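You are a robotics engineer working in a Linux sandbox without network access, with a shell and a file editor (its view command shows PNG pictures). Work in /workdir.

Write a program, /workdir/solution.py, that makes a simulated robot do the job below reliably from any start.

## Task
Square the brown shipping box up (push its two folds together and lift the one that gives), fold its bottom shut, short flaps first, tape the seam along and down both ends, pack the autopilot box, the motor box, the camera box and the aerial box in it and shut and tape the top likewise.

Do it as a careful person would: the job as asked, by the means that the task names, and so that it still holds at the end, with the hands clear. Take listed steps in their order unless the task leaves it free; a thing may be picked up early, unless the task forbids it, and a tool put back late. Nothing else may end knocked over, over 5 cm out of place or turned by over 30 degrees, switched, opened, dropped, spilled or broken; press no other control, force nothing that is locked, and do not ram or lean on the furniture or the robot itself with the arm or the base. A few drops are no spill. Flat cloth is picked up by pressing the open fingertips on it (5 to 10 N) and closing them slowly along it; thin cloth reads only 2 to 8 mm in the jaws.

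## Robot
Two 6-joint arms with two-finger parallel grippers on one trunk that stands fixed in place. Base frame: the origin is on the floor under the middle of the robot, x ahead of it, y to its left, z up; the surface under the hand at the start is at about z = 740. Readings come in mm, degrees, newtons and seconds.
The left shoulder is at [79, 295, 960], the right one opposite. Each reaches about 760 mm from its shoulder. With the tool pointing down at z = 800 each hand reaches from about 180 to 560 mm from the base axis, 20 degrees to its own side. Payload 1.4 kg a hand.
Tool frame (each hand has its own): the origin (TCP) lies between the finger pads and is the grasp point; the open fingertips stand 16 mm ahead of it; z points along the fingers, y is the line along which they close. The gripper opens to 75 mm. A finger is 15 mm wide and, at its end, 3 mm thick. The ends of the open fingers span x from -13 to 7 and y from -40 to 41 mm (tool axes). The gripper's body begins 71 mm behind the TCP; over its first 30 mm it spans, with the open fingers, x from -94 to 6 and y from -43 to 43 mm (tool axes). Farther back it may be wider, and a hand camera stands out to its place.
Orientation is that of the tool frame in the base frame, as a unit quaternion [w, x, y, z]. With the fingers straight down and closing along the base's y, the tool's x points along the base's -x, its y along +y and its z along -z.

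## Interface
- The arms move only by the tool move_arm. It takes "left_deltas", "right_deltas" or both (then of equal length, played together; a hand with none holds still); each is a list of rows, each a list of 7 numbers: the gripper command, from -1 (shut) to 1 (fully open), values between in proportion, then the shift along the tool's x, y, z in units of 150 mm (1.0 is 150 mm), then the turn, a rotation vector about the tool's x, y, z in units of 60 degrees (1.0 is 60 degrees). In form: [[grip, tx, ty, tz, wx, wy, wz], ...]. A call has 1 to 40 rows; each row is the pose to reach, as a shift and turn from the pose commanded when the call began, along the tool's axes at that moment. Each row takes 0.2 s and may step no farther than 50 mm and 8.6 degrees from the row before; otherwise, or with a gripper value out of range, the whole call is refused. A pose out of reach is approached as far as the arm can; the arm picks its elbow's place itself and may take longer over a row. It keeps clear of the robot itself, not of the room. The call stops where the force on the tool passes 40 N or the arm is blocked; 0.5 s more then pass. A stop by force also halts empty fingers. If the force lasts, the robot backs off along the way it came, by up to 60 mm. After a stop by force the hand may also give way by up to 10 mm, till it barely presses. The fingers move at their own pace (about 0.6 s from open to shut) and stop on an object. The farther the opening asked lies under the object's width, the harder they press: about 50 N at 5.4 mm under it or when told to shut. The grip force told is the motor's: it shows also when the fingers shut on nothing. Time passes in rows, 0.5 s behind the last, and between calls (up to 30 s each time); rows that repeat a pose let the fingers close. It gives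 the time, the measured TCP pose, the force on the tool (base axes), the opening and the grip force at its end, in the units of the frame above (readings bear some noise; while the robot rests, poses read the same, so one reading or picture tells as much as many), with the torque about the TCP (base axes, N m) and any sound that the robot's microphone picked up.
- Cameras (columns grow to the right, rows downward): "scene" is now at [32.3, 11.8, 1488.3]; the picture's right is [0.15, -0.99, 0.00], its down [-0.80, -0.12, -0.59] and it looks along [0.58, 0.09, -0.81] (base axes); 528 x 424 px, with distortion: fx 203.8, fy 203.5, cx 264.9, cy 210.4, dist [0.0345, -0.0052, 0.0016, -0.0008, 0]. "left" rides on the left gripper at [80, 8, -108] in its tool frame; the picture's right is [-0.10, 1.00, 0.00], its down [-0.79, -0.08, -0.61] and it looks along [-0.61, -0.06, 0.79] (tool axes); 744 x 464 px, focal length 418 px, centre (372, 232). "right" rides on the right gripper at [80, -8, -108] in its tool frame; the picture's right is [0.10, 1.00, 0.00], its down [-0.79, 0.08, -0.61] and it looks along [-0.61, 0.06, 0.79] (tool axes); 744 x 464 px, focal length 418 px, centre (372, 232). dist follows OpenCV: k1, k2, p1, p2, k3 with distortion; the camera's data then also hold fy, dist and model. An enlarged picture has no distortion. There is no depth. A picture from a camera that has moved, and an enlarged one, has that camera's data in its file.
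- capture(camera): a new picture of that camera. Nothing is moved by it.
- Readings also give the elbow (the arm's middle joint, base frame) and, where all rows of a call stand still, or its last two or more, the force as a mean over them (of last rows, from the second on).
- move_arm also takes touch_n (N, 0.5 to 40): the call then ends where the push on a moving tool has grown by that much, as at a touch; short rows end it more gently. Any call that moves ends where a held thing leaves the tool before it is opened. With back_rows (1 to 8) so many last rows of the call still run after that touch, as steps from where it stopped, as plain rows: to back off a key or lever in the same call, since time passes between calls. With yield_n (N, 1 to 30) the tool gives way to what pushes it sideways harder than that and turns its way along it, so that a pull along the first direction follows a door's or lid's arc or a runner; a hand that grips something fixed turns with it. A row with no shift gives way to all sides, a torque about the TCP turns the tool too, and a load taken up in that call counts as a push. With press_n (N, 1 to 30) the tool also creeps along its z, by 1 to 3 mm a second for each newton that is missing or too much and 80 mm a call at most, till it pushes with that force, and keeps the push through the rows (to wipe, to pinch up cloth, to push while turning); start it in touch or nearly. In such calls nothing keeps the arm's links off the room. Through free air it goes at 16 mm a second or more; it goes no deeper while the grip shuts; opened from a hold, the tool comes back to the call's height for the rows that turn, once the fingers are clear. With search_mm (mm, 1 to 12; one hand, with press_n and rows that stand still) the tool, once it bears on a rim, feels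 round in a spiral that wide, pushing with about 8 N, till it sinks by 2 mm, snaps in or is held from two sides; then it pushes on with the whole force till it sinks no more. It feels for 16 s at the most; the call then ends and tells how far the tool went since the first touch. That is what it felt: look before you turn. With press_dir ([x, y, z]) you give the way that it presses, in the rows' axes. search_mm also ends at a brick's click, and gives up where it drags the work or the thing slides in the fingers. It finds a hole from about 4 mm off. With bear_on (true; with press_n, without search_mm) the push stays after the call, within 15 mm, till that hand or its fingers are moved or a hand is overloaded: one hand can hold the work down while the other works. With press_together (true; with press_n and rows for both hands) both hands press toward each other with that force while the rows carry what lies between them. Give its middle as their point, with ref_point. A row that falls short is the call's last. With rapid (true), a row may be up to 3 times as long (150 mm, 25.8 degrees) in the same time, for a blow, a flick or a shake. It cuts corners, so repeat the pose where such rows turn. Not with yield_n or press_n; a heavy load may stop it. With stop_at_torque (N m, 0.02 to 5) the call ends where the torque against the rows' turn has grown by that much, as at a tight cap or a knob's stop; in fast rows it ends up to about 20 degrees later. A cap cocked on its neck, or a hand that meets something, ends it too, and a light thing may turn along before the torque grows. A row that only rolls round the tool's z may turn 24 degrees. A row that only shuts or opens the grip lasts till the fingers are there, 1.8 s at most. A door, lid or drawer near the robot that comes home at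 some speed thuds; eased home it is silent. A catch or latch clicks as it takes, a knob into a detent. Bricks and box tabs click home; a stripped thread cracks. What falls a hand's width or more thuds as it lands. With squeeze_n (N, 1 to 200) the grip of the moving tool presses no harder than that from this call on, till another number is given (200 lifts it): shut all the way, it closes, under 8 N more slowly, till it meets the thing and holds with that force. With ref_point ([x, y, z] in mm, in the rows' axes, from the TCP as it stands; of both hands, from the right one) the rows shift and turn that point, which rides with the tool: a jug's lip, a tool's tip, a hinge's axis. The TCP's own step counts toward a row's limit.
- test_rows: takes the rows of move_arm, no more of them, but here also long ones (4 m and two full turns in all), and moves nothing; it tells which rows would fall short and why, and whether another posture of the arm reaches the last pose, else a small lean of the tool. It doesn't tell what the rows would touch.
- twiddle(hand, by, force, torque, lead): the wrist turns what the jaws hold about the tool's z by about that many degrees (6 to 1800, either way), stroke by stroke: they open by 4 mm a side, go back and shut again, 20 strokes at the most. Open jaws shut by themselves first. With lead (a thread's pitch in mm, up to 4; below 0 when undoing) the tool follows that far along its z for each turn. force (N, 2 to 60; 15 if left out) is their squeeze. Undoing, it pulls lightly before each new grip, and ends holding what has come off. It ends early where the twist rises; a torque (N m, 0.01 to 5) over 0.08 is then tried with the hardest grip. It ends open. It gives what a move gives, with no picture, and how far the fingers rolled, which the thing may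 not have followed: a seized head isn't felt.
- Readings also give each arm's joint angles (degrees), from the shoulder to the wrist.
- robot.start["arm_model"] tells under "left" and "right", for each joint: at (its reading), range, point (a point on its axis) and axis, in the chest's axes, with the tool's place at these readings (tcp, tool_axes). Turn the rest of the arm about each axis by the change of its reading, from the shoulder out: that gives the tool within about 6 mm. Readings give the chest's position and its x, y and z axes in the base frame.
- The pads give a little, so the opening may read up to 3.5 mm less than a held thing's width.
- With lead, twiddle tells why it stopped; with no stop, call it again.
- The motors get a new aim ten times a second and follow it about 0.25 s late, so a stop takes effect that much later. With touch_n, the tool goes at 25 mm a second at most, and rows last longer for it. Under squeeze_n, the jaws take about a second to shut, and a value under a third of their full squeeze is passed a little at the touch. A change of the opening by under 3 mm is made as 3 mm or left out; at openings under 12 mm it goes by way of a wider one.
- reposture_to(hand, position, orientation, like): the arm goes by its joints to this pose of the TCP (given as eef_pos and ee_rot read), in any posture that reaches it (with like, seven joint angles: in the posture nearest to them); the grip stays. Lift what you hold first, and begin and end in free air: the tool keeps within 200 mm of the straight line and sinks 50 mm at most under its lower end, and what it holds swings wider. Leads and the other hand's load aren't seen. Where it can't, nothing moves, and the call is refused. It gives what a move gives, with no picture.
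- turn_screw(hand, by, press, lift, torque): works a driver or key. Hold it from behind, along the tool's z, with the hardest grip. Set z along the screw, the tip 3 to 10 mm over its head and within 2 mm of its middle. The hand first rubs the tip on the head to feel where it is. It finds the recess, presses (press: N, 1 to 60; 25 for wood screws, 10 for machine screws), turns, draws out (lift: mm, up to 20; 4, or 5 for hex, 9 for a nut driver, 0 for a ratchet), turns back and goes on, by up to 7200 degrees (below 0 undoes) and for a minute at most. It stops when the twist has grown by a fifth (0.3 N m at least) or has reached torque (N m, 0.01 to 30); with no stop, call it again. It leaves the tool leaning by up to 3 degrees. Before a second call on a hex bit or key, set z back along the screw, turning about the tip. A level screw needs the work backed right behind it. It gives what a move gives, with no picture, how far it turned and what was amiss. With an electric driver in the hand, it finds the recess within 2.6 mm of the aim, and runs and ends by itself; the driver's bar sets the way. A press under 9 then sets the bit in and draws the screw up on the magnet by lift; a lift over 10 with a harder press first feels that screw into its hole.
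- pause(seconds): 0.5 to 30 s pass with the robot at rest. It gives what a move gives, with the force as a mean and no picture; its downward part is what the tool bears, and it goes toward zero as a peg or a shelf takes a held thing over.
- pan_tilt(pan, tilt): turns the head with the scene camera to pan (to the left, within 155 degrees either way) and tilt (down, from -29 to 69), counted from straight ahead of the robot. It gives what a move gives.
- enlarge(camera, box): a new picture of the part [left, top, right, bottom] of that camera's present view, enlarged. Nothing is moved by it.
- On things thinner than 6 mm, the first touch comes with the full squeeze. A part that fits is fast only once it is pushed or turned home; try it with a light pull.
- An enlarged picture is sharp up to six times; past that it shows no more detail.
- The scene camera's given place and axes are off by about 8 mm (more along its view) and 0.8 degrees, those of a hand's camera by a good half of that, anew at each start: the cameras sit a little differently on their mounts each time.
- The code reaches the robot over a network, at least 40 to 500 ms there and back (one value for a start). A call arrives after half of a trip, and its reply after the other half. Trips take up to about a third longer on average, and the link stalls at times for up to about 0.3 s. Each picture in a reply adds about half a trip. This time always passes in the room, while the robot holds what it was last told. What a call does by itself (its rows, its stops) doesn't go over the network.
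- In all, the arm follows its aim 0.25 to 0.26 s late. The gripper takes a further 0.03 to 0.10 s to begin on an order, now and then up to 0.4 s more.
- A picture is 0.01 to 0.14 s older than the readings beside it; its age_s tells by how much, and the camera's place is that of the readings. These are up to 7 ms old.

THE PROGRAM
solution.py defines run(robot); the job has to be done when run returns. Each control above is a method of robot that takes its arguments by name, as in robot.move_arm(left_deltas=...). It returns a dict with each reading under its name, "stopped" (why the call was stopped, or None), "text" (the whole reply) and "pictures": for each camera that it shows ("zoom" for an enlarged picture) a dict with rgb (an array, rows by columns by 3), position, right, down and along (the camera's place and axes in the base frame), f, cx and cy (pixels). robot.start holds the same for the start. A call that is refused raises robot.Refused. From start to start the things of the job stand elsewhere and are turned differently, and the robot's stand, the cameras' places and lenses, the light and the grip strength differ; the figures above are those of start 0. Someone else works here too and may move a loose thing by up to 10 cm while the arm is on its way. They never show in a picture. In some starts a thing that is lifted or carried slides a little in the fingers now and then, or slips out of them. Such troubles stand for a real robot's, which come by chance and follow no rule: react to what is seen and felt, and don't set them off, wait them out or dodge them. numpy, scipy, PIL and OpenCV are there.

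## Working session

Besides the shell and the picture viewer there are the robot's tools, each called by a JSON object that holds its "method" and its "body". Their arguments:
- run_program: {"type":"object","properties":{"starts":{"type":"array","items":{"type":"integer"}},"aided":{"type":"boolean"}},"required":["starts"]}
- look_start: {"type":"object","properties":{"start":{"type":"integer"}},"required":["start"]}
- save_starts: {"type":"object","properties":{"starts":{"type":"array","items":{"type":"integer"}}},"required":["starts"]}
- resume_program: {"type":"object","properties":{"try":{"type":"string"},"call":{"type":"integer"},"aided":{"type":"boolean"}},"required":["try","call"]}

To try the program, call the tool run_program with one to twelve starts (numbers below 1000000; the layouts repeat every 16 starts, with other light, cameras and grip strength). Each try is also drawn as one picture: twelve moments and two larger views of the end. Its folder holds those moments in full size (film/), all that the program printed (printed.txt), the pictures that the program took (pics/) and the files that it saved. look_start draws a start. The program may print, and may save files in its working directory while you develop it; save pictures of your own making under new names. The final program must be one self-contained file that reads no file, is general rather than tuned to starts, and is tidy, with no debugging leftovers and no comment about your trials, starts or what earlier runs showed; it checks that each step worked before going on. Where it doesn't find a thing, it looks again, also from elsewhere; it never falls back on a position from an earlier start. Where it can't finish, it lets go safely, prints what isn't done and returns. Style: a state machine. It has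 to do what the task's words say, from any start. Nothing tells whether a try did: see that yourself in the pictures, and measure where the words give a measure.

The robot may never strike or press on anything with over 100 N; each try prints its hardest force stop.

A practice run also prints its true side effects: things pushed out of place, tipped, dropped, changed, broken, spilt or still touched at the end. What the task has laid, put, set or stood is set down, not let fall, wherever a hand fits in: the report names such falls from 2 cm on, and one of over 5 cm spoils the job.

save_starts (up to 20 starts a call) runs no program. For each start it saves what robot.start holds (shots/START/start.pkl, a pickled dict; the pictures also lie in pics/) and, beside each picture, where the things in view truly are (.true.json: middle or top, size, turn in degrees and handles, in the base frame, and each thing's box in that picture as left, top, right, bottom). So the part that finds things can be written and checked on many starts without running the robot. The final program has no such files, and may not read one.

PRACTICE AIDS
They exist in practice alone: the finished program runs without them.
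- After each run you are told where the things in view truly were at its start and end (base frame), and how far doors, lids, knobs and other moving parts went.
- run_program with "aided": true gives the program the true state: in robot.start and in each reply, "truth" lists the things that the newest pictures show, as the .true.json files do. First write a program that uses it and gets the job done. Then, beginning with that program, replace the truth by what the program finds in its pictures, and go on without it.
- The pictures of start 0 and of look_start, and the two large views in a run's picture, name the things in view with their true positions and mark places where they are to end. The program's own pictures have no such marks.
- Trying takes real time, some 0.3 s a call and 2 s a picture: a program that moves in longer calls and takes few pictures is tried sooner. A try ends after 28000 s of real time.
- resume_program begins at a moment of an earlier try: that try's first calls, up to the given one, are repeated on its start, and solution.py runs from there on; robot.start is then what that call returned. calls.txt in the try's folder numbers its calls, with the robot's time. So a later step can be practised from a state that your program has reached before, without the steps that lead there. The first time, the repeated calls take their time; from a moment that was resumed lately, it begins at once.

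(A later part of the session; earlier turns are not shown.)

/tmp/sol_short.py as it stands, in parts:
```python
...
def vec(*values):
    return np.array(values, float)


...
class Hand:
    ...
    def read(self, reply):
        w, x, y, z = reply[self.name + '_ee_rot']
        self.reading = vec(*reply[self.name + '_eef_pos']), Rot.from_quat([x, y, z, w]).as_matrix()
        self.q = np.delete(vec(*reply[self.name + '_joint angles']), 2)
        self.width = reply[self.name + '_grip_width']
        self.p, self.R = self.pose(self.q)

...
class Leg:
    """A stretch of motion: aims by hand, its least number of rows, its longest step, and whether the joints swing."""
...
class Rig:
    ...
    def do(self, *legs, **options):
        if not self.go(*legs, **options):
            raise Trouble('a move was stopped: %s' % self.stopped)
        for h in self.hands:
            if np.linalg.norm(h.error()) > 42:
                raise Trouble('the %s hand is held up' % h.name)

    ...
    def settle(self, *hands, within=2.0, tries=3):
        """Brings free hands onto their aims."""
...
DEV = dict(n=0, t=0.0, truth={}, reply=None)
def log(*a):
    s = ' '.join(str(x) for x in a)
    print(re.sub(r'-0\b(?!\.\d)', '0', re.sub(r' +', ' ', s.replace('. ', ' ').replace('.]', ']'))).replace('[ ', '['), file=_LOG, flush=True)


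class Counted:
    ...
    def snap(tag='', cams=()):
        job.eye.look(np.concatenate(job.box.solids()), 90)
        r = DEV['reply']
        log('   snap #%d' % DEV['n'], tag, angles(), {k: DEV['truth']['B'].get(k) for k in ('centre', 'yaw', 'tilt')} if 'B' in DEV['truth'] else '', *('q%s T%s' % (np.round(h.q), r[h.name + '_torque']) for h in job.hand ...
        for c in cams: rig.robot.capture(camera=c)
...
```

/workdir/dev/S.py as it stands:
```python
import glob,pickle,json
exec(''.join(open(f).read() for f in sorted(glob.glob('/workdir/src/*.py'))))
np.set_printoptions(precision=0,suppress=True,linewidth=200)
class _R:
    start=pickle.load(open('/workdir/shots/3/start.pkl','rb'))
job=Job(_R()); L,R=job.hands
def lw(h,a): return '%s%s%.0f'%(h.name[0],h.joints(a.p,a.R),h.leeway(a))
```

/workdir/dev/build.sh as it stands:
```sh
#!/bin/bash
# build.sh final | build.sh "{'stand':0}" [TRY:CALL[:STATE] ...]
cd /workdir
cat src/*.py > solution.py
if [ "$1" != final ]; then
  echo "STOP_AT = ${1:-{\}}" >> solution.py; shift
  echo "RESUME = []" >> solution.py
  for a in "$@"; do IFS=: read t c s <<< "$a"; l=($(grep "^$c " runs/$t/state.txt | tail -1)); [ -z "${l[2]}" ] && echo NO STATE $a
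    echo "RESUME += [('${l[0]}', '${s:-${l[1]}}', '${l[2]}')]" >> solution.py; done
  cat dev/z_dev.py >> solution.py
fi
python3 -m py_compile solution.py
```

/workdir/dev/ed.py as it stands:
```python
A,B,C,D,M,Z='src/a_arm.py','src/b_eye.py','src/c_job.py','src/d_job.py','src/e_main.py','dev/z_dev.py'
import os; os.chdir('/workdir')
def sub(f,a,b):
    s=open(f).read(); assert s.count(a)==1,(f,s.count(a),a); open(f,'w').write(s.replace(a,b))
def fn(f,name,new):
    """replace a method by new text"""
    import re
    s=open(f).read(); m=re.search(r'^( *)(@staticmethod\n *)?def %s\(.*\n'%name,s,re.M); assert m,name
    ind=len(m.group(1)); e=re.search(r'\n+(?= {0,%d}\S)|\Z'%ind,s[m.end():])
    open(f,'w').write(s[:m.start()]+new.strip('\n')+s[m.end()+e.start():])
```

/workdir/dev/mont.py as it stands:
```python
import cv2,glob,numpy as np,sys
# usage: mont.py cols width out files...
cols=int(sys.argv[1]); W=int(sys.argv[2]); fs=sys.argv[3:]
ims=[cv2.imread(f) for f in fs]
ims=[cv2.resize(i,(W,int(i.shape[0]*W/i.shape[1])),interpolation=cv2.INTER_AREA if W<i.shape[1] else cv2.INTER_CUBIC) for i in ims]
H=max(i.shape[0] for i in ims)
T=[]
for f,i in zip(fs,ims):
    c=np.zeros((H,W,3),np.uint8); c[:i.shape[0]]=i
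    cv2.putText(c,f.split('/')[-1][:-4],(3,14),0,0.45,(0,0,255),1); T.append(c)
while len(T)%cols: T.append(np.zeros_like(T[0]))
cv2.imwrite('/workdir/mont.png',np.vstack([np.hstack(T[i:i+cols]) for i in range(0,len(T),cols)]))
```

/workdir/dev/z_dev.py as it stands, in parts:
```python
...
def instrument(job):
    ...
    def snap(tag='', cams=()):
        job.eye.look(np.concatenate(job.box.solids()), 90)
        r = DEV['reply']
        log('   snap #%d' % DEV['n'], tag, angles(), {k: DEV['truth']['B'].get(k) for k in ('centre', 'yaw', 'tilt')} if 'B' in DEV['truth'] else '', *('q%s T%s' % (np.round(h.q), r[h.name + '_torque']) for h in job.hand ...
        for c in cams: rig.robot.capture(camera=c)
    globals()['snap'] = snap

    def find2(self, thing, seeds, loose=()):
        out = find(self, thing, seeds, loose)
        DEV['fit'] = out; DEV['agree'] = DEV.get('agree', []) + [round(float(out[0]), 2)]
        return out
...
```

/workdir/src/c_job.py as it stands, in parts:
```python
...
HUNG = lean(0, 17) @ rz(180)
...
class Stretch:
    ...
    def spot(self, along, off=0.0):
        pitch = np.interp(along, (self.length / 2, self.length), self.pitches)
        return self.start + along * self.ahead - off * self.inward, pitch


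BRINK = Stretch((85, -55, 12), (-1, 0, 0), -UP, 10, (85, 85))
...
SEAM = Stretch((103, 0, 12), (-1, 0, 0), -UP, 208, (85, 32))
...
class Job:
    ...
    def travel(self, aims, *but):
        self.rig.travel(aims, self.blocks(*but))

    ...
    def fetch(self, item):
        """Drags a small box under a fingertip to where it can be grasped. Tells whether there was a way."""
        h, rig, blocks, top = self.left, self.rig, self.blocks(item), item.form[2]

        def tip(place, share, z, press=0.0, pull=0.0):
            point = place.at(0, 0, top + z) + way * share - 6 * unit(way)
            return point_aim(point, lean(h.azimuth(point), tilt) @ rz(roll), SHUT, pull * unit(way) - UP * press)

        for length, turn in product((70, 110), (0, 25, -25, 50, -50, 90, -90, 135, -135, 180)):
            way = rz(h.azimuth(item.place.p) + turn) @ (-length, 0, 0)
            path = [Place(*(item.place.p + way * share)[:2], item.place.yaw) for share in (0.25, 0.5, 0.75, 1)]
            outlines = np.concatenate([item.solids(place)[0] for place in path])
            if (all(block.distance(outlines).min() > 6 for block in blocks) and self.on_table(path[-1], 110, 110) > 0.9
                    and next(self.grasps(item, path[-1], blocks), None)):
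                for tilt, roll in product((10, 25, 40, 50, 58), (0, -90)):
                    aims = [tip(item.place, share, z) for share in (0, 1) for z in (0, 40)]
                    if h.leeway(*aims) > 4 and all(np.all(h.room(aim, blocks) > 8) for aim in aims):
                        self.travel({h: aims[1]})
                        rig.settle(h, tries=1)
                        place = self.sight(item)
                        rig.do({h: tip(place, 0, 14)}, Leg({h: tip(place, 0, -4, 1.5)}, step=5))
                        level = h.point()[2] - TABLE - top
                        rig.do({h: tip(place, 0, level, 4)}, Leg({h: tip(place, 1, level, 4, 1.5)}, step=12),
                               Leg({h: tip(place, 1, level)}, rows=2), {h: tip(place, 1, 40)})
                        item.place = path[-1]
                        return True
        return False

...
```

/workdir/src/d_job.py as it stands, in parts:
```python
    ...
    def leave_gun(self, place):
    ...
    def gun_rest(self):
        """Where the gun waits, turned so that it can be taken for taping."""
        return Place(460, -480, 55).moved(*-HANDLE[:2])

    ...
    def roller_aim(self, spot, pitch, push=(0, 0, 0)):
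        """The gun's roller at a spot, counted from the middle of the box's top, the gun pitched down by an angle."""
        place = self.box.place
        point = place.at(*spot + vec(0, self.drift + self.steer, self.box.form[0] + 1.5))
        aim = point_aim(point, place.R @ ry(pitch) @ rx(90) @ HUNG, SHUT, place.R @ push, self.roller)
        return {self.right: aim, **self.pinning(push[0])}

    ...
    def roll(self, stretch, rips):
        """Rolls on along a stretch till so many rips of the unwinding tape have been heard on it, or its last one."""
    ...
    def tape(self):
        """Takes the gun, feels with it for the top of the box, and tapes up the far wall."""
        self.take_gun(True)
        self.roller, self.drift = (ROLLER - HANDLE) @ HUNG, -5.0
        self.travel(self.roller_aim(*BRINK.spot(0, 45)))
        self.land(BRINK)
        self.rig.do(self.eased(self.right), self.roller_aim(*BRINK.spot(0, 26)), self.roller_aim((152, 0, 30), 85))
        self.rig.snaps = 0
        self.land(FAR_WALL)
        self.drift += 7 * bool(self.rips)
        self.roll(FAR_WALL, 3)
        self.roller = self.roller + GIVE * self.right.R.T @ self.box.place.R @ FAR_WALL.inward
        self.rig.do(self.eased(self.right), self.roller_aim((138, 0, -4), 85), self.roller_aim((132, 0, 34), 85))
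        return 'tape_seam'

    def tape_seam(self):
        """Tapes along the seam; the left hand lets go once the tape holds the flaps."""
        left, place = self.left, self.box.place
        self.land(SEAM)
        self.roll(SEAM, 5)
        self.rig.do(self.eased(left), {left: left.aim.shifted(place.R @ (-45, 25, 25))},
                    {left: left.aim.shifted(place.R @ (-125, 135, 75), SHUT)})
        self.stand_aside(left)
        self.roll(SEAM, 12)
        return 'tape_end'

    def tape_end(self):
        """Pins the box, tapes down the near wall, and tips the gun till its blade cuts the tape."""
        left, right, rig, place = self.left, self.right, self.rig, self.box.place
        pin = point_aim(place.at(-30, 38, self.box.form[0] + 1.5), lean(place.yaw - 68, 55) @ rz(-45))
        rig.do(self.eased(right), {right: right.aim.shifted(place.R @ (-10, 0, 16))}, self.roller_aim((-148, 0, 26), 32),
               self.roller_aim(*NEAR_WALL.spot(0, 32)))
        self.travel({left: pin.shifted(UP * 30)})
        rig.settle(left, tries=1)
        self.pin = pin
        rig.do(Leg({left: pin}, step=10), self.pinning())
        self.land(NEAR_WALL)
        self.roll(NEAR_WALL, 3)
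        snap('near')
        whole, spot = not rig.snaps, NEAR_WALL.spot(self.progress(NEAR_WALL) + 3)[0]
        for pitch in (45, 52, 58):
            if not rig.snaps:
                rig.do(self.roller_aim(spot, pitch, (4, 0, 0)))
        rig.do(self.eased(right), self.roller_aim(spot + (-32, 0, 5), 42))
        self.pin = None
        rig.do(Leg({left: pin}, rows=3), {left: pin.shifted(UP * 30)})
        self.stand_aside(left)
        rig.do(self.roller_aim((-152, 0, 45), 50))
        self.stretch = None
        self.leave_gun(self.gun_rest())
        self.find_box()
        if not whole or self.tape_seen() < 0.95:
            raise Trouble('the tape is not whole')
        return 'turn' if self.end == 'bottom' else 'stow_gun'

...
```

```bash
cd /workdir; python3 - <<'E'
exec(open('/workdir/dev/ed.py').read())
sub(Z,"        for c in cams: rig.robot.capture(camera=c)\n","""        for c in cams: rig.robot.capture(camera=c)
        g = DEV['truth'].get('red tape gun')
        if g and job.held is job.gun:
            h = job.right; c, k = (vec(*g['centre']) - h.p) @ h.R, (vec(*g['handles'][0]) - h.p) @ h.R
            log('   gun in tool: centre', np.round(c @ HUNG.T), 'handle', np.round(k @ HUNG.T), 'w', h.width, 'Fg', DEV['reply'].get('right_grasp_force'))
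""")
sub(D,"        self.travel(self.roller_aim(*BRINK.spot(0, 45)))\n","        snap('taken', ['right'])\n        self.travel(self.roller_aim(*BRINK.spot(0, 45)))\n        snap('brink', ['right'])\n")
sub(D,"        return 'tape_seam'\n","        snap('far', ['right'])\n        return 'tape_seam'\n")
sub(D,"        self.roll(SEAM, 12)\n","        self.roll(SEAM, 12)\n        snap('seam', ['right'])\n")
sub(D,"        self.stretch = None\n        self.leave_gun(self.gun_rest())\n","        self.stretch = None\n        snap('cut', ['right'])\n        self.leave_gun(self.gun_rest())\n")
sub(D,"        rig.settle(h, tries=1)\n        rig.do(Leg({h: down}, step=8))\n","        snap('down', ['right'])\n        rig.settle(h, tries=1)\n        rig.do(Leg({h: down}, step=8))\n")
E
dev/build.sh "{'!':1}" 071_start19:224
```

```text
(no output)
```

{"method": "resume_program", "body": {"try": "071_start19", "call": 224, "aided": true}}

```text
start 19: the program ran to its end; ended at 905 s after 315 calls; force stops 0; side effects: spares aerial is still touched; picture: runs/077_start19/film.png
truly, at the start (base frame, mm): brown shipping box middle [433.0, -65.0, 742.0], turned -90.0 degrees; autopilot box middle [334.0, 151.0, 755.0], turned 113.0 degrees; brown shipping box inside top [389.0, -65.0, 818.0], turned -90.0 degrees; motor box middle [576.0, 229.0, 760.0], turned 79.0 degrees; camera box middle [478.0, 144.0, 757.0], turned 5.0 degrees; aerial box middle [615.0, 132.0, 755.0], turned -86.0 degrees; brown shipping box left bottom flap middle [348.0, -29.0, 748.0], turned to 0.0 degrees (shut 90.0, open 0.0); brown shipping box front bottom flap middle [344.0, -65.0, 742.0], turned to 0.0 degrees (shut 90.0, open 0.0); brown shipping box left wall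 middle [433.0, -29.0, 748.0], turned to 2.0 degrees (shut 90.0, open 0.0); brown shipping box back bottom flap middle [344.0, -215.0, 751.0], turned to 0.0 degrees (shut 90.0, open 0.0); brown shipping box left top flap middle [518.0, -29.0, 748.0], turned to 0.0 degrees (shut 90.0, open 0.0); brown shipping box back wall middle [433.0, -214.0, 751.0], turned to 178.0 degrees (shut 90.0, open 0.0); brown shipping box front top flap middle [522.0, -65.0, 742.0], turned to 0.0 degrees (shut 90.0, open 0.0); brown shipping box back top flap middle [522.0, -214.0, 751.0], turned to 0.0 degrees (shut 90.0, open 0.0)
truly, at the end (base frame, mm): brown shipping box middle [466.0, 18.0, 792.0], turned -93.0 degrees; autopilot box middle [426.0, -42.0, 762.0], turned -87.0 degrees; motor box middle [364.0, 31.0, 766.0], turned 6.0 degrees; camera box middle [355.0, -30.0, 765.0], turned -88.0 degrees; aerial box middle [391.0, 61.0, 938.0], turned -108.0 degrees; brown shipping box back top flap middle [312.0, 19.0, 881.0], turned to 0.1 degrees (shut 90.0, open 0.0); brown shipping box front top flap middle [464.0, 18.0, 881.0], turned to 2.1 degrees (shut 90.0, open 0.0); brown shipping box left top flap middle [394.0, 129.0, 877.0], turned to 1.3 degrees (shut 90.0, open 0.0); brown shipping box right top flap middle [384.0, -94.0, 877.0], turned to -0.4 degrees (shut 90.0, open 0.0); brown shipping box back wall middle [312.0, 19.0, 792.0], turned to 92.4 degrees (shut 90.0, open 0.0); brown shipping box left wall middle [394.0, 130.0, 792.0], turned to 87.6 degrees (shut 90.0, open 0.0); brown shipping box right wall middle [384.0, -93.0, 792.0], turned to 87.6 degrees (shut 90.0, open 0.0); brown shipping box left bottom flap middle [393.0, 92.0, 746.0], turned to 89.8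 degrees (shut 90.0, open 0.0); brown shipping box back bottom flap middle [350.0, 17.0, 742.0], turned to 90.0 degrees (shut 90.0, open 0.0); brown shipping box front bottom flap middle [427.0, 20.0, 742.0], turned to 90.1 degrees (shut 90.0, open 0.0); brown shipping box right bottom flap middle [384.0, -55.0, 746.0], turned to 89.8 degrees (shut 90.0, open 0.0)
truly, parts that move: brown shipping box left bottom flap turns from 90 (shut) to 0 (open) degrees: 0 at the start, 0 to 96 on the way, 89.8 at the end; brown shipping box front bottom flap turns from 90 (shut) to 0 (open) degrees: 0 at the start, 0 to 90.5 on the way, 90.1 at the end; brown shipping box left wall turns from 90 (shut) to 0 (open) degrees: 2 at the start, 2 to 87.8 on the way, 87.6 at the end; brown shipping box back bottom flap turns from 90 (shut) to 0 (open) degrees: 0 at the start, 0 to 90.4 on the way, 90 at the end; brown shipping box left top flap turns from 90 (shut) to 0 (open) degrees: 0 at the start, -3.9 to 3 on the way, 1.3 at the end; brown shipping box back wall turns from 90 (shut) to 0 (open) degrees: 178 at the start, 92.2 to 178 on the way, 92.4 at the end; brown shipping box front top flap turns from 90 (shut) to 0 (open) degrees: 0 at the start, 0 to 5.4 on the way, 2.1 at the end; brown shipping box back top flap turns from 90 (shut) to 0 (open) degrees: 0 at the start, -0.9 to 3.4 on the way, 0.1 at the end
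pack: the aerial box does not get to the floor
```

```bash
cd /workdir; grep -v "^ roll" runs/077_start19/log.txt | cut -c1-230 | sed -n '14,200p'
```

```text
 .take_gun:1556 #245 t428 R[466 -488 753] e[0 0 0] r0 F[0 0 1] w60 
 .take_gun:1559 #246 t430 R[466 -487 753] e[0 1 0] r0 F[0 0 2] w22 
 .take_gun:1566 #247 t431 R[469 -488 796] e[3 0 2] r1 F[-1 2 -6] w22 
 snap #248 taken back_b=90 front_b=90 front_t=5 leftW=88 left_b=96 right_b=93 {'centre': [410.0, -105.0, 866.0], 'yaw': -34.0, 'tilt': 90}
 gun in tool: centre [47 16 3] handle [-47 1 -5] w 21.8 Fg None
 .tape:1690 #251 t442 R[512 -135 1165] e[-1 3 5] r1 F[3 -1 -3] w22 
 snap #252 brink back_b=90 front_b=90 front_t=5 leftW=88 left_b=96 right_b=93 {'centre': [410.0, -105.0, 866.0], 'yaw': -34.0, 'tilt': 90}
 gun in tool: centre [48 15 0] handle [-47 -2 3] w 21.8 Fg None
 .land:1646 #254 t444 R[493 -137 959] e[3 2 6] r1 F[3 0 -1] w22 
 .tape:1693 #261 t453 R[576 -137 948] e[0 -3 -1] r0 F[-6 0 -7] w22 
 .land:1646 #262 t454 R[570 -135 867] e[-3 -4 -5] r1 F[4 0 -2] w22 
 .tape:1699 #274 t468 R[569 -116 960] e[5 1 7] r1 F[-4 0 -7] w22 
 snap #275 far back_b=90 front_b=90 front_t=5 leftW=88 left_b=96 right_b=93 {'centre': [410.0, -105.0, 866.0], 'yaw': -34.0, 'tilt': 90}
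 gun in tool: centre [49 14 0] handle [-44 -3 3] w 21.8 Fg None
== tape_seam #276 t468
 .land:1646 #277 t471 R[542 -95 955] e[1 5 3] r0 F[6 1 0] w22 
 .tape_seam:1708 #302 t498 L[392 172 998] e[0 0 1] r0 F[1 -1 -1] w0 
 .withdraw:874 #303 t501 L[305 412 996] e[-2 -1 -1] r0 F[-2 -1 -3] w0 
 snap #328 seam back_b=90 front_b=90 front_t=4 leftW=88 left_b=96 right_b=92 {'centre': [410.0, -105.0, 866.0], 'yaw': -34.0, 'tilt': 90}
 gun in tool: centre [51 12 -1] handle [-42 -7 1] w 21.8 Fg None
== tape_end #329 t525
 .tape_end:1719 #330 t528 R[347 52 911] e[6 -1 5] r1 F[0 1 -2] w22 
 .tape_end:1721 #331 t532 L[453 6 948] e[-2 -1 -1] r0 F[-4 1 0] w0 
 .tape_end:1724 #335 t536 L[456 6 919] e[1 -1 0] r0 F[4 0 14] w0 
 .land:1646 #336 t538 L[455 6 919] e[1 -1 0] r0 F[2 0 12] w0 R[352 41 911] e[6 -1 5] r1 F[0 5 -4] w22 
 snap #353 near back_b=90 front_b=90 leftW=88 left_b=96 right_b=92 {'centre': [431.0, -119.0, 866.0], 'yaw': -30.0, 'tilt': 90}
 gun in tool: centre [48 9 -1] handle [-45 -8 1] w 21.8 Fg None
 .tape_end:1731 #354 t558 L[446 8 919] e[-8 1 0] r3 F[1 -1 13] w0 R[370 13 881] e[6 -15 3] r3 F[0 4 -5] w22 
 .tape_end:1731 #355 t559 L[446 8 919] e[-8 1 0] r3 F[3 0 12] w0 R[370 15 880] e[7 -13 3] r3 F[-2 2 -6] w22 !snap 
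 .tape_end:1732 #356 t561 L[447 8 918] e[-8 1 0] r2 F[-3 1 11] w0 R[331 48 876] e[-6 0 -6] r1 F[-1 -4 -3] w22 
 .tape_end:1734 #357 t563 L[453 5 952] e[-1 -2 3] r1 F[5 -1 1] w0 
 .withdraw:874 #358 t566 L[307 414 995] e[-1 0 -1] r0 F[2 -1 0] w0 
 .tape_end:1736 #359 t568 R[333 51 962] e[-1 2 -2] r1 F[0 -2 -7] w22 
 snap #360 cut back_b=90 front_b=90 leftW=88 left_b=96 right_b=92 {'centre': [431.0, -120.0, 866.0], 'yaw': -30.0, 'tilt': 90}
 gun in tool: centre [48 5 -2] handle [-45 -12 0] w 21.8 Fg None
 .leave_gun:1571 #363 t579 R[462 -478 798] e[0 -1 5] r1 F[-2 2 -3] w22 
 snap #364 down front_b=90 front_t=5 leftW=88 right_b=92 {'centre': [431.0, -120.0, 866.0], 'yaw': -30.0, 'tilt': 90}
 gun in tool: centre [49 16 -1] handle [-46 2 -1] w 21.8 Fg None
 .leave_gun:1574 #367 t583 R[470 -476 764] e[8 1 11] r2 F[-4 1 0] w22 
 .leave_gun:1577 #368 t585 R[453 -487 818] e[-1 2 -4] r1 F[-2 2 -1] w60 
 .withdraw:874 #369 t589 R[305 -418 1002] e[-1 1 -1] r0 F[2 -1 2] w60 
 .withdraw:874 #370 t590 L[305 414 994] e[-2 1 -3] r0 F[1 0 1] w0 R[305 -418 1002] e[-1 1 -1] r0 F[1 -2 0] w60 
 see #371 shipping ok [0.91, 0.91] (473 -54 -31) [177 90 90 90] err(3 0 -1) front_b=90 front_t=5 leftW=88 left_b=96 right_b=92
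 taped 999999999999999999999999999999999999999999999999999
== turn #372 t590
 .withdraw:874 #373 t592 L[305 414 994] e[-2 1 -3] r0 F[1 0 0] w0 R[305 -418 1002] e[-1 1 -1] r0 F[0 -1 0] w60 
 see #374 shipping ok [0.92] (473 -54 -31) [177 90 90 90] err(3 0 -1) front_b=90 front_t=5 leftW=88 left_b=96 right_b=92
 .turn:1367 #375 t596 L[561 14 944] e[-4 0 2] r0 F[0 0 1] w0 R[348 -101 940] e[-2 1 -2] r1 F[2 0 1] w0 
 see #376 shipping NO [0.93] (473 -54 -31) [177 90 90 90] err(3 0 -1) back_b=90 front_b=90 front_t=5 leftW=88 left_b=96 right_b=92
 .turn:1368 #377 t600 L[586 -47 940] e[-1 -1 -2] r0 F[-1 1 -2] w0 R[343 -29 942] e[0 1 0] r0 F[1 -2 -2] w0 
== turn #377 t600
 .withdraw:874 #378 t604 L[307 413 996] e[0 -1 -1] r0 F[5 1 3] w0 R[305 -419 1003] e[-1 1 0] r0 F[2 0 0] w0 
 see #379 shipping ok [0.94] (473 -54 -65) [177 90 90 90] err(5 -4 0) back_b=90 front_b=90 front_t=4 leftW=88 left_b=96 right_b=92
== turn_over #379 t604
 .turn_over:1390 #380 t608 L[359 49 889] e[0 0 -1] r0 F[-2 2 0] w0 R[480 -205 890] e[-1 1 0] r0 F[-5 1 0] w0 
 see #381 shipping NO [0.94] (473 -54 -65) [177 90 90 90] err(5 -4 0) back_b=90 front_b=90 front_t=4 leftW=88 left_b=96 right_b=92
 .turn_over:1391 #382 t610 L[364 39 828] e[0 -1 -1] r0 F[2 1 0] w0 R[476 -197 829] e[-1 0 0] r0 F[0 0 1] w0 
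 .turn_over:1393 #385 t613 L[372 21 829] e[0 -2 1] r0 F[-6 11 0] w0 R[466 -178 827] e[-4 2 -1] r1 F[5 -7 -1] w0 
 .turn_over:1396 #386 t618 L[356 128 918] e[1 0 0] r0 F[1 7 -1] w0 R[354 -96 918] e[-1 2 0] r1 F[2 -8 -1] w0 
 .turn_over:1397 #387 t624 L[460 126 840] e[12 -2 11] r3 F[3 9 1] w0 R[464 -93 843] e[16 5 14] r4 F[3 -9 3] w0 
 .turn_over:1398 #388 t626 L[443 163 830] e[-5 0 -5] r1 F[1 0 -2] w0 R[447 -133 833] e[-1 0 -2] r0 F[1 1 -2] w0 
== check_over #388 t626
 .withdraw:874 #389 t628 L[308 414 995] e[1 0 -2] r0 F[1 -1 -1] w0 R[307 -418 1002] e[1 2 0] r0 F[-1 0 -2] w0 
 outlines [np.float64(0.85), np.float64(0.94)]
 see #391 shipping ok [0.93] (489 14 -89) [92 4] err(-1 -6 0) front_t=4 leftW=88 left_b=94
== stand #391 t628
 .stand:1326 #392 t632 L[365 188 820] e[0 0 -2] r1 F[-2 0 1] w50 R[367 -160 818] e[-4 0 -4] r1 F[-1 0 3] w50 
 see #393 shipping NO [0.93] (489 14 -89) [92 4] err(-1 -6 0) back_b=90 front_b=90 front_t=4 leftW=88 left_b=94 right_b=91
 .stand:1327 #394 t634 L[348 135 796] e[0 1 -1] r0 F[-1 2 3] w50 R[348 -108 795] e[-4 0 -2] r1 F[0 0 2] w50 
 .stand:1329 #398 t640 L[393 125 796] e[-1 -1 -1] r0 F[-1 2 1] w50 R[401 -94 802] e[4 3 6] r1 F[0 -1 0] w50 
 .stand:1332 #400 t643 L[396 122 799] e[2 -4 3] r1 F[1 1 2] w3 R[397 -97 797] e[0 0 0] r2 F[0 0 0] w3 
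 .stand:1337 #401 t645 L[380 104 890] e[8 -1 2] r2 F[-3 2 -1] w3 R[377 -120 892] e[3 -4 5] r2 F[-2 -2 0] w3 
 .stand:1339 #402 t648 L[381 105 895] e[0 -1 1] r0 F[2 -3 0] w14 
 .stand:1341 #403 t650 L[380 106 895] e[0 0 1] r0 F[2 -2 0] w2 
 .stand:1339 #404 t653 R[383 -116 896] e[1 0 2] r0 F[2 1 -1] w14 
 .stand:1341 #405 t654 R[383 -116 895] e[0 0 1] r1 F[2 2 0] w3 
 .stand:1342 #406 t657 L[424 87 912] e[15 1 16] r4 F[0 1 6] w2 R[423 -138 905] e[15 -2 10] r4 F[1 1 2] w3 
 .stand:1344 #408 t660 L[386 86 923] e[-12 0 -12] r4 F[-1 0 -2] w30 R[384 -136 930] e[-14 0 -5] r3 F[0 1 -2] w30 
== check_stand #408 t660
 .withdraw:874 #409 t664 L[307 411 998] e[0 -2 2] r0 F[1 -1 0] w30 R[307 -421 1004] e[1 -1 1] r1 F[1 -1 0] w30 
 outlines [np.float64(0.9), np.float64(0.79)]
 see #411 shipping ok [0.9] (450 -22 -89) [104 0 0 0] leftW=88 right_b=90
== pack #411 t664
 .withdraw:874 #412 t667 L[168 497 977] e[-1 -2 2] r0 F[2 2 1] w30 
 see #413 shipping ok [0.9] (450 -22 -89) [104 0 0 0] right_b=90
 .slide:1429 #414 t672 L[375 -3 951] e[0 1 1] r0 F[-1 0 -1] w50 
 see #415 shipping NO [0.92] (450 -22 -89) [104 0 0 0] back_b=90 front_b=90 front_t=4 leftW=88 left_b=93 right_b=90
 .slide:1430 #416 t674 L[374 -4 890] e[-1 -1 2] r0 F[0 0 1] w50 
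 .slide:1432 #418 t679 L[315 35 886] e[0 0 -2] r0 F[2 -1 2] w3 
 .slide:1434 #419 t681 L[314 36 960] e[-1 1 0] r0 F[-1 0 -1] w46 
== pack #419 t681
 .withdraw:874 #420 t686 L[168 499 974] e[-1 -1 -1] r0 F[1 1 1] w46 
 see #421 shipping ok [0.91] (387 17 -88) [104 0 0 0] 
 see #422 autopilot ok [0.92] (311 263 -89) err(0 0 0) 
 .pick:1135 #423 t692 L[308 287 796] e[-2 -1 -1] r1 F[3 1 1] w75 
 hand #425 autopilot [0.97] vs scene (-1 0 -1) err(-1 0 -1)
 .pick:1138 #426 t695 L[310 287 746] e[0 -1 0] r0 F[0 0 2] w75 
 .pick:1141 #427 t698 L[309 287 745] e[-1 -2 -2] r1 F[1 1 1] w53 
 .pick:1147 #428 t700 L[313 286 797] e[2 -2 1] r1 F[2 0 -1] w53 
 .pack:1780 #429 t704 L[397 -7 953] e[-1 0 2] r0 F[0 0 -2] w53 
 see #430 shipping NO [0.91] (387 17 -88) [104 0 0 0] back_b=90 front_b=90 front_t=4 leftW=88 left_b=93 right_b=90
 held 0.98 [-0.8 -0.8 0 ] 0 [-4.5 0.6 0.5]
 .pack:1784 #434 t711 L[425 -10 763] e[2 -1 3] r1 F[0 0 2] w53 
 snap #435 in back_b=90 front_b=90 front_t=4 leftW=88 left_b=93 right_b=90 {'centre': [468.0, 23.0, 792.0], 'yaw': -89.0, 'tilt': 90}
 .pack:1793 #437 t715 L[400 -3 940] e[1 2 -6] r0 F[-1 1 -1] w20 
 snap #438 out back_b=90 front_b=90 front_t=4 leftW=88 right_b=90 {'centre': [467.0, 24.0, 792.0], 'yaw': -89.0, 'tilt': 90}
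 items {'aut': (array([47., 34., 22]), 6)}
== pack #439 t715
 .withdraw:874 #440 t721 L[168 496 975] e[-1 -3 0] r0 F[1 1 1] w20 
 see #441 shipping ok [0.89] (387 19 -88) [104 0 0 0] 
 see #442 motor ok [0.85] (581 229 -6) err(-1 -1 2) 
 .pick:1135 #443 t727 L[585 227 808] e[-1 -1 3] r1 F[-5 2 0] w75 
 hand #445 motor [0.91] vs scene (4 -3 -3) err(3 -3 -1)
 .pick:1138 #446 t730 L[588 226 754] e[0 -2 0] r0 F[-3 1 1] w75 
 .pick:1141 #447 t733 L[586 226 751] e[-1 -1 -4] r1 F[-4 2 1] w54 
 .pick:1147 #448 t735 L[588 227 803] e[1 -1 -2] r1 F[0 0 -2] w54 
 .put:1152 #449 t738 L[311 253 805] e[1 -2 1] r0 F[1 -1 -2] w54 
 .put:1153 #450 t740 L[309 254 754] e[-1 -2 1] r0 F[1 0 1] w54 
 .put:1156 #451 t742 L[308 254 804] e[-2 -1 0] r0 F[0 0 -2] w75 
== pack #451 t742
 .withdraw:874 #452 t747 L[168 497 973] e[-1 -2 -2] r1 F[1 1 -1] w75 
 see #453 shipping ok [0.89] (387 19 -88) [104 0 0 0] 
 see #454 motor ok [0.85] (310 260 -88) err(0 0 2) 
 .pick:1135 #455 t753 L[308 250 803] e[-2 -1 -1] r1 F[-1 1 1] w75 
 hand #457 motor [0.91] vs scene (0 -4 -4) err(0 -4 -2)
 .pick:1138 #458 t756 L[309 249 755] e[-1 0 1] r1 F[0 1 1] w75 
 .pick:1141 #459 t759 L[309 249 753] e[-1 0 -1] r1 F[0 0 1] w54 
 .pick:1147 #460 t761 L[311 248 804] e[1 -1 0] r0 F[2 0 -2] w54 
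 .pack:1780 #461 t765 L[375 13 961] e[-2 -3 2] r0 F[-2 0 0] w54 
 see #462 shipping NO [0.88] (387 19 -88) [104 0 0 0] back_b=90 front_b=90 front_t=4 leftW=88 left_b=93 right_b=90
 held 0.99 [-0.8 -1.7 0 ] -2 [-3 -0.3 1.3]
 .pack:1784 #467 t773 L[368 26 779] e[13 -1 12] r3 F[-2 0 2] w54 
 snap #468 in back_b=90 front_b=90 leftW=88 left_b=93 left_t=-4 right_b=90 {'centre': [465.0, 27.0, 792.0], 'yaw': -91.0, 'tilt': 89}
 .pack:1793 #470 t777 L[381 22 951] e[2 3 -4] r1 F[-3 3 -2] w20 
 snap #471 out back_b=90 front_b=90 leftW=88 right_b=90 {'centre': [463.0, 29.0, 792.0], 'yaw': -91.0, 'tilt': 90}
 items {'aut': (array([50., 33., 22]), 7), 'mot': (array([-17., -22., 26]), -85)}
== pack #472 t777
 .withdraw:874 #473 t783 L[169 499 975] e[0 0 0] r0 F[0 1 2] w20 
 see #474 shipping ok [0.87] (385 26 -90) [104 0 0 0] err(-2 -5 1) 
 see #475 camera ok [0.99] (309 362 -88) err(-2 -2 1) 
 .pick:1135 #476 t790 L[307 377 800] e[-2 -3 0] r0 F[-1 0 0] w75 
 hand #478 camera [0.98] vs scene (0 2 0) err(-2 0 0)
 .pick:1138 #479 t792 L[309 380 749] e[1 -1 -1] r0 F[0 0 2] w75 
 .pick:1141 #480 t796 L[307 380 747] e[-2 -1 -3] r0 F[-1 0 1] w45 
 .pick:1147 #481 t798 L[311 382 800] e[3 1 1] r0 F[-1 -2 -2] w45 
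 .pack:1780 #482 t802 L[375 -7 960] e[0 -2 6] r0 F[1 -1 0] w45 
 see #483 shipping NO [0.88] (385 26 -90) [104 0 0 0] err(-2 -5 1) back_b=90 front_b=90 leftW=88 right_b=90
 held 0.93 [-1.8 -0.8 0 ] 0 [-2.5 0.5 -1.9]
 .pack:1784 #488 t810 L[355 -9 772] e[4 -1 11] r2 F[-4 2 3] w45 
 snap #489 in back_b=90 front_b=90 leftW=88 left_b=90 right_b=90 {'centre': [464.0, 29.0, 792.0], 'yaw': -91.0, 'tilt': 90}
 .pack:1793 #491 t815 L[376 2 944] e[0 4 -5] r0 F[2 -2 0] w20 
 snap #492 out back_b=90 front_b=90 leftW=88 right_b=90 {'centre': [464.0, 29.0, 792.0], 'yaw': -91.0, 'tilt': 90}
 items {'aut': (array([58., 41., 22]), 4), 'mot': (array([-16., -21., 26]), -84), 'cam': (array([46., -31., 25]), 3)}
== pack #493 t815
 .withdraw:874 #494 t821 L[169 498 976] e[0 -2 0] r0 F[2 1 2] w20 
 see #495 shipping ok [0.87] (386 27 -90) [104 0 0 0] err(-2 -4 1) 
 see #496 aerial ok [0.88] (398 262 -92) err(-1 -1 -3) 
 .pick:1135 #497 t824 L[396 283 796] e[-3 -3 0] r0 F[-2 1 0] w68 
 hand #499 aerial [0.98] vs scene (-2 -1 1) err(-2 -2 -2)
 .pick:1138 #500 t828 L[399 284 746] e[1 -2 0] r0 F[0 -1 1] w68 
 .pick:1141 #501 t832 L[397 284 745] e[0 -2 -2] r0 F[-1 -1 0] w35 
 .pick:1147 #502 t833 L[401 284 797] e[3 -1 1] r1 F[0 0 -2] w35 
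 .pack:1780 #503 t840 L[398 35 957] e[0 -3 6] r1 F[-4 3 -2] w35 
 see #504 shipping ok [0.91] (384 19 -90) [104 0 0 0] back_b=90 front_b=90 leftW=88 left_b=90 right_b=90
 held 0.99 [0.8 -2.7 0 ] 6 [-3.6 -1 -0.9]
 .pack:1784 #508 t847 L[432 57 776] e[10 3 19] r4 F[0 0 5] w35 
 snap #509 in back_b=90 front_b=90 leftW=88 left_b=90 left_t=-3 right_b=90 {'centre': [465.0, 23.0, 792.0], 'yaw': -92.0, 'tilt': 90}
 .relax:1811 #511 t849 L[435 57 778] e[3 0 2] r1 F[-1 1 0] w35 R[304 -420 1003] e[0 0 0] r0 F[1 0 1] w30 
 .pack:1788 #512 t852 L[396 40 947] e[3 -1 3] r1 F[2 -2 1] w35 
!! Trouble the aerial box does not get to the floor [('pack', 1789)]
== let_go #512 t852
 .relax:1811 #513 t854 L[397 40 948] e[0 0 1] r0 F[0 -1 0] w35 R[303 -421 1003] e[0 0 0] r0 F[1 0 1] w30 
 .draw_back:1817 #514 t855 L[397 41 977] e[1 1 0] r1 F[-2 1 -1] w35 
 .draw_back:1817 #515 t857 R[286 -413 1065] e[-1 1 1] r0 F[-1 1 -2] w30 
 .put:1152 #516 t864 L[398 286 796] e[-2 0 -1] r0 F[-3 0 0] w35 
 .put:1153 #517 t866 L[400 286 747] e[1 0 3] r0 F[0 1 2] w35 
 .put:1156 #518 t868 L[399 287 797] e[0 1 0] r0 F[4 0 -1] w60 
== pack #518 t868
 .withdraw:874 #519 t870 L[168 498 974] e[-1 -2 -1] r0 F[1 -2 -2] w60 
 see #520 shipping ok [0.87] (386 22 -90) [104 0 0 0] 
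 see #521 aerial ok [0.87] (401 264 -93) err(-1 -1 -3) 
 .pick:1135 #522 t874 L[404 286 796] e[2 -2 0] r0 F[-4 -1 0] w68 
 hand #524 aerial [0.98] vs scene (-1 -1 1) err(-2 -2 -2)
 .pick:1138 #525 t877 L[399 285 745] e[-2 -2 -1] r0 F[0 0 1] w68 
 .pick:1141 #528 t884 L[400 286 745] e[-1 -1 -1] r1 F[-1 -1 0] w35 
 .pick:1147 #529 t885 L[403 286 801] e[2 -1 5] r0 F[0 -1 -2] w35 
 .pack:1780 #530 t892 L[399 28 955] e[0 -4 4] r1 F[-1 1 -1] w35 
```

```bash
cd /workdir; ls runs/077_start19/pics/*.png | tr '\n' ' ' | sed 's#runs/077_start19/pics/##g'; grep "^ roll" runs/077_start19/log.txt | tail -12; tail -12 runs/077_start19/log.txt | cut -c1-200
```

```text
266_scene.png 267_left.png 269_zoom.png 271_zoom.png 279_zoom.png 282_zoom.png 284_zoom.png 289_zoom.png 290_right.png 293_zoom.png 294_right.png 318_zoom.png 319_right.png 373_zoom.png 374_right.png 399_zoom.png 406_zoom.png 407_right.png 411_zoom.png 412_right.png 418_zoom.png 419_zoom.png 421_zoom.png 423_zoom.png 426_zoom.png 428_zoom.png 438_zoom.png 439_zoom.png 441_zoom.png 459_zoom.png 460_zoom.png 462_zoom.png 464_zoom.png 471_zoom.png 472_zoom.png 475_left.png 480_zoom.png 483_zoom.png 485_zoom.png 486_left.png 489_zoom.png 490_left.png 492_zoom.png 493_zoom.png 496_left.png 504_zoom.png 505_zoom.png 509_left.png 514_zoom.png 518_zoom.png 520_zoom.png 521_left.png 523_zoom.png 524_left.png 526_zoom.png 527_zoom.png 530_left.png 536_zoom.png 540_zoom.png 542_zoom.png 543_left.png 545_zoom.png 546_left.png 548_zoom.png 549_zoom.png 552_left.png 558_zoom.png 561_zoom.png 563_zoom.png 564_left.png 574_zoom.png 575_zoom.png 578_left.png 586_zoom.png 589_zoom.png 591_zoom.png 592_left.png  roll #305 s89 e [16 -1 0] d2+2 y-2 F [2 3 4] !rip 
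 roll #308 s106 e [14 -4 0] d2+2 y-2 F [3 2 6] !rip 
 roll #311 s123 e [12 -4 0] d2+3 y-3 F [1 3 5] !rip 
 roll #315 s144 e [11 -7 0] d2+4 y-4 F [1 2 4] !rip 
 roll #319 s161 e [14 -6 1] d2+6 y-5 F [1 1 6] !rip 
 roll #323 s182 e [13 -7 0] d2+6 y-6 F [1 0 5] !rip 
 roll #327 s201 e [14 -8 0] d2+7 y-6 F [3 -2 3] !rip 
 roll #339 s1 e [-3 -2 -1] d2+0 y0 F [-5 2 -4] !rip tape_end
 roll #340 s0 e [1 -3 0] d2+0 y-3 F [-4 0 -4] tape_end
 roll #341 s-2 e [3 -3 2] d2+0 y-2 F [-11 4 -5] tape_end
 roll #344 s7 e [2 -1 8] d2+1 y1 F [-10 -1 -1] !rip 
 roll #352 s25 e [15 -6 5] d2+0 y2 F [-6 2 -4] !rip seek
 .pick:1138 #525 t877 L[399 285 745] e[-2 -2 -1] r0 F[0 0 1] w68 
 .pick:1141 #528 t884 L[400 286 745] e[-1 -1 -1] r1 F[-1 -1 0] w35 
 .pick:1147 #529 t885 L[403 286 801] e[2 -1 5] r0 F[0 -1 -2] w35 
 .pack:1780 #530 t892 L[399 28 955] e[0 -4 4] r1 F[-1 1 -1] w35 
 see #531 shipping ok [0.91] (384 14 -90) [104 0 0 0] back_b=90 front_b=90 leftW=88 left_b=90 right_b=90
 held 0.96 [1.8 -3.5 0 ] 15 [-2.9 -1.6 -2.9]
 .pack:1784 #535 t899 L[428 55 784] e[9 5 27] r5 F[-3 -2 10] w35 
 snap #536 in back_b=90 front_b=90 leftW=88 left_b=90 right_b=90 {'centre': [465.0, 18.0, 792.0], 'yaw': -92.0, 'tilt': 90}
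 .relax:1811 #538 t901 L[430 56 787] e[3 1 3] r1 F[-2 -1 2] w35 R[285 -413 1067] e[-1 0 1] r0 F[1 1 0] w30 
 .pack:1788 #539 t905 L[389 38 944] e[0 0 1] r0 F[-2 1 -2] w35 
!! Trouble the aerial box does not get to the floor [('pack', 1789)]
== end #539 t905
```

```bash
cd /workdir; P=runs/077_start19/pics; python3 dev/mont.py 3 520 $P/485_zoom.png $P/520_zoom.png $P/542_zoom.png $P/545_zoom.png $P/563_zoom.png $P/564_left.png $P/591_zoom.png $P/592_left.png $P/546_left.png
```

```text
(no output)
```

View /workdir/mont.png

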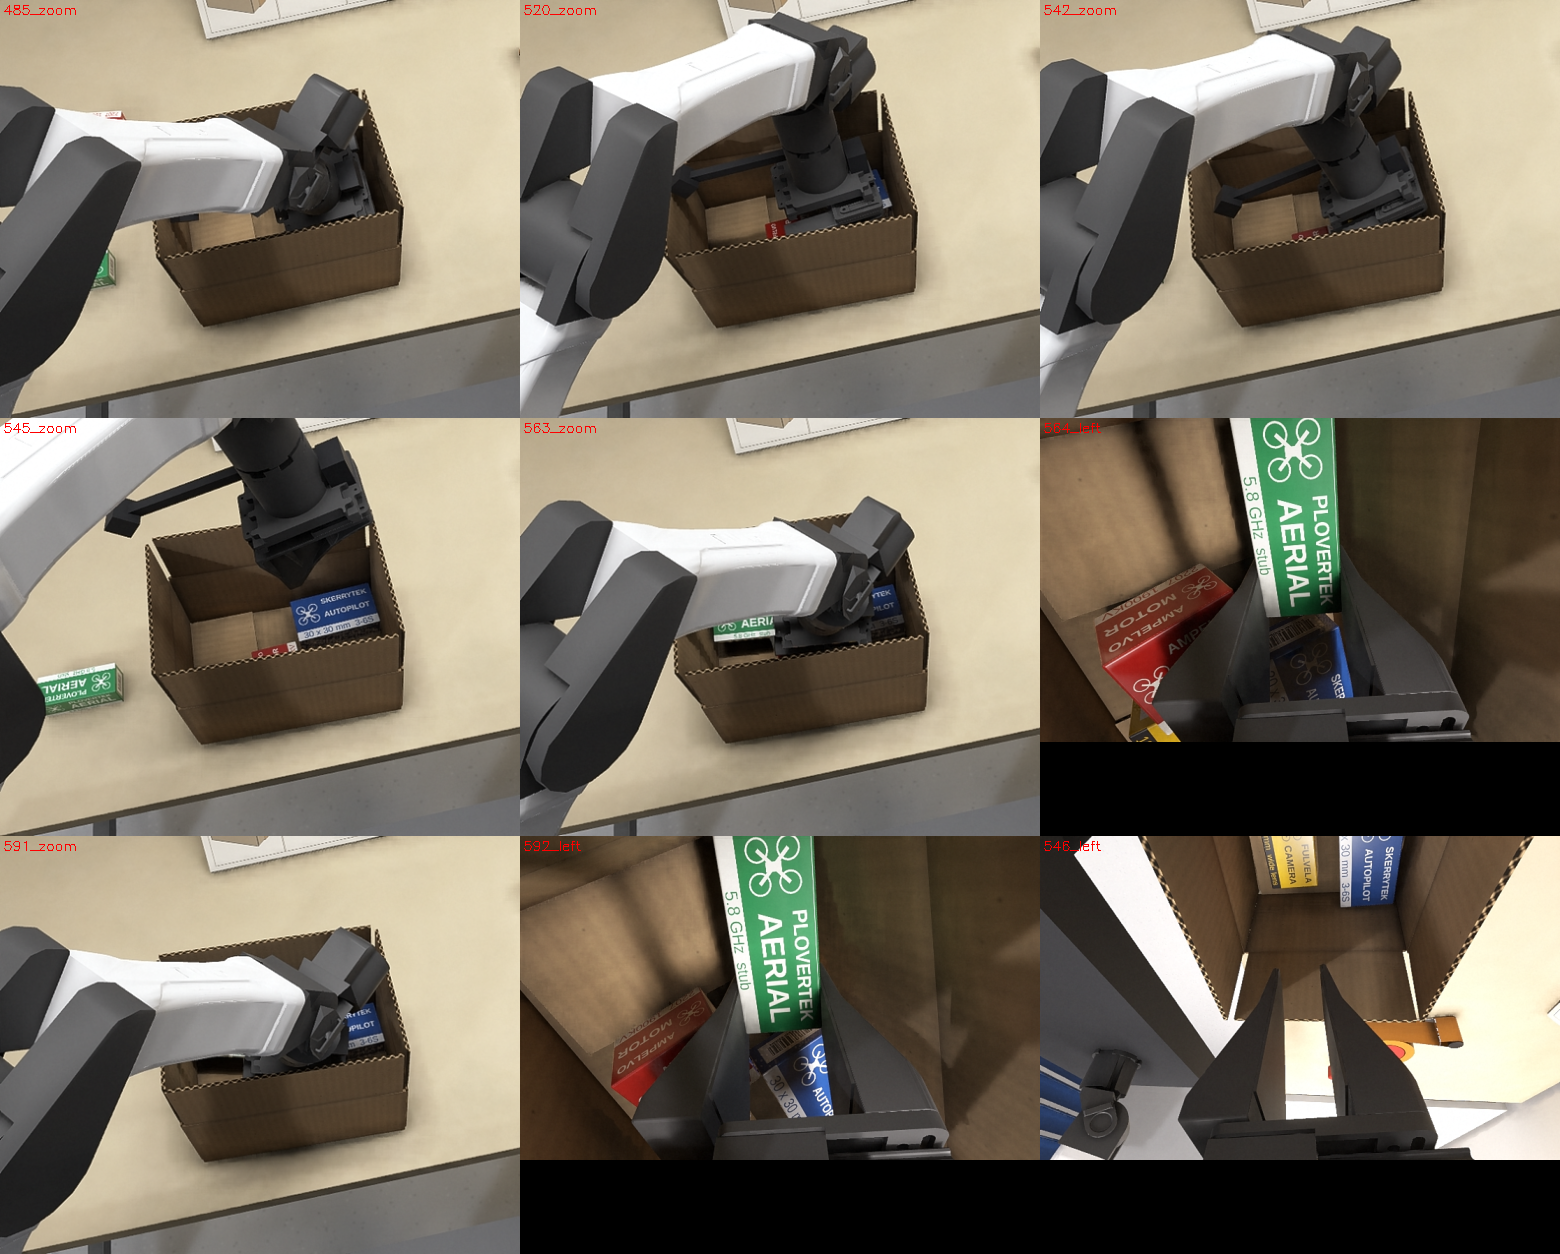

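```bash
cd /workdir; cat dev/G.py dev/P.py; cat runs/077_start19/pics/520_zoom.json | head -c 600
```

```text
exec(open('/workdir/dev/S.py').read())
def _box(x,y,z,n=7): return corners(np.linspace(*x,n),np.linspace(*y,n),np.linspace(*z,3))
def hand_pts(a,h):
    w=18.75*(1+a.grip)
    fing=np.concatenate([_box((-10-70*s**1.2,5),(-(w+3+22*s),w+3+22*s),(16-87*s,16-87*s),3) for s in np.linspace(.25,1,6)])
    cyl=np.array([(-44+36*cos(t),36*sin(t),z) for t in range(0,360,30) for z in (-105,-135,-170)])
    cam=np.r_[LENS+(0,8*h.side,0)+_box((-20,20),(-20,20),(-20,20),3),np.linspace((-10,0,-150),LENS,5)]
    return a.p+np.r_[_box((-94,6),(-50,50),(-101,-71)),fing,cyl,cam]@a.R.T
def clear(a,h,place,solids): 
    P=hand_pts(a,h); return min(Block(place,[s]).distance(P).min() for s in solids)
exec(open('/workdir/dev/S.py').read())
from PIL import Image
np.set_printoptions(precision=1)
def pic(f):
    d=json.load(open(f[:-4]+'.json')); d['rgb']=np.array(Image.open(f).convert('RGB')); return d
def draw(v,d,solids,out='/workdir/mont.png'):
    im=d['rgb'].copy()
    for s in solids: cv2.polylines(im,[cv2.convexHull(np.int32(v.pixels(s)))],True,(255,0,255),1)
    Image.fromarray(im).save(out)
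{"position": [27.8, -15.8, 1484.2], "right": [-0.2088, -0.978, 0.0], "down": [-0.8208, 0.1753, -0.5436], "along": [0.5316, -0.1135, -0.8393], "f": 705.5, "cx": 374.3, "cy": 153.4, "age_s": 0.047}
```

View /workdir/runs/077_start19/pics/520_zoom.png

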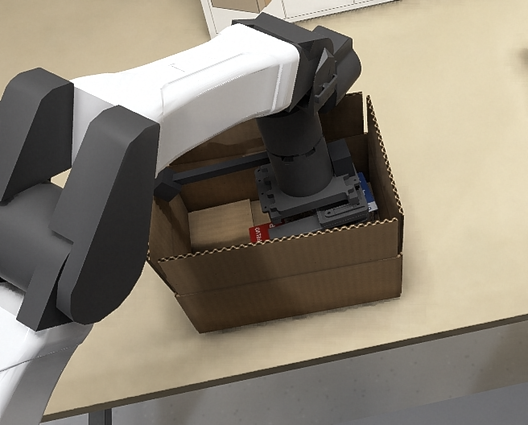

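```bash
cd /workdir; P=runs/077_start19/pics; python3 dev/mont.py 2 744 $P/486_left.png $P/521_left.png $P/543_left.png $P/524_left.png
```

```text
(no output)
```

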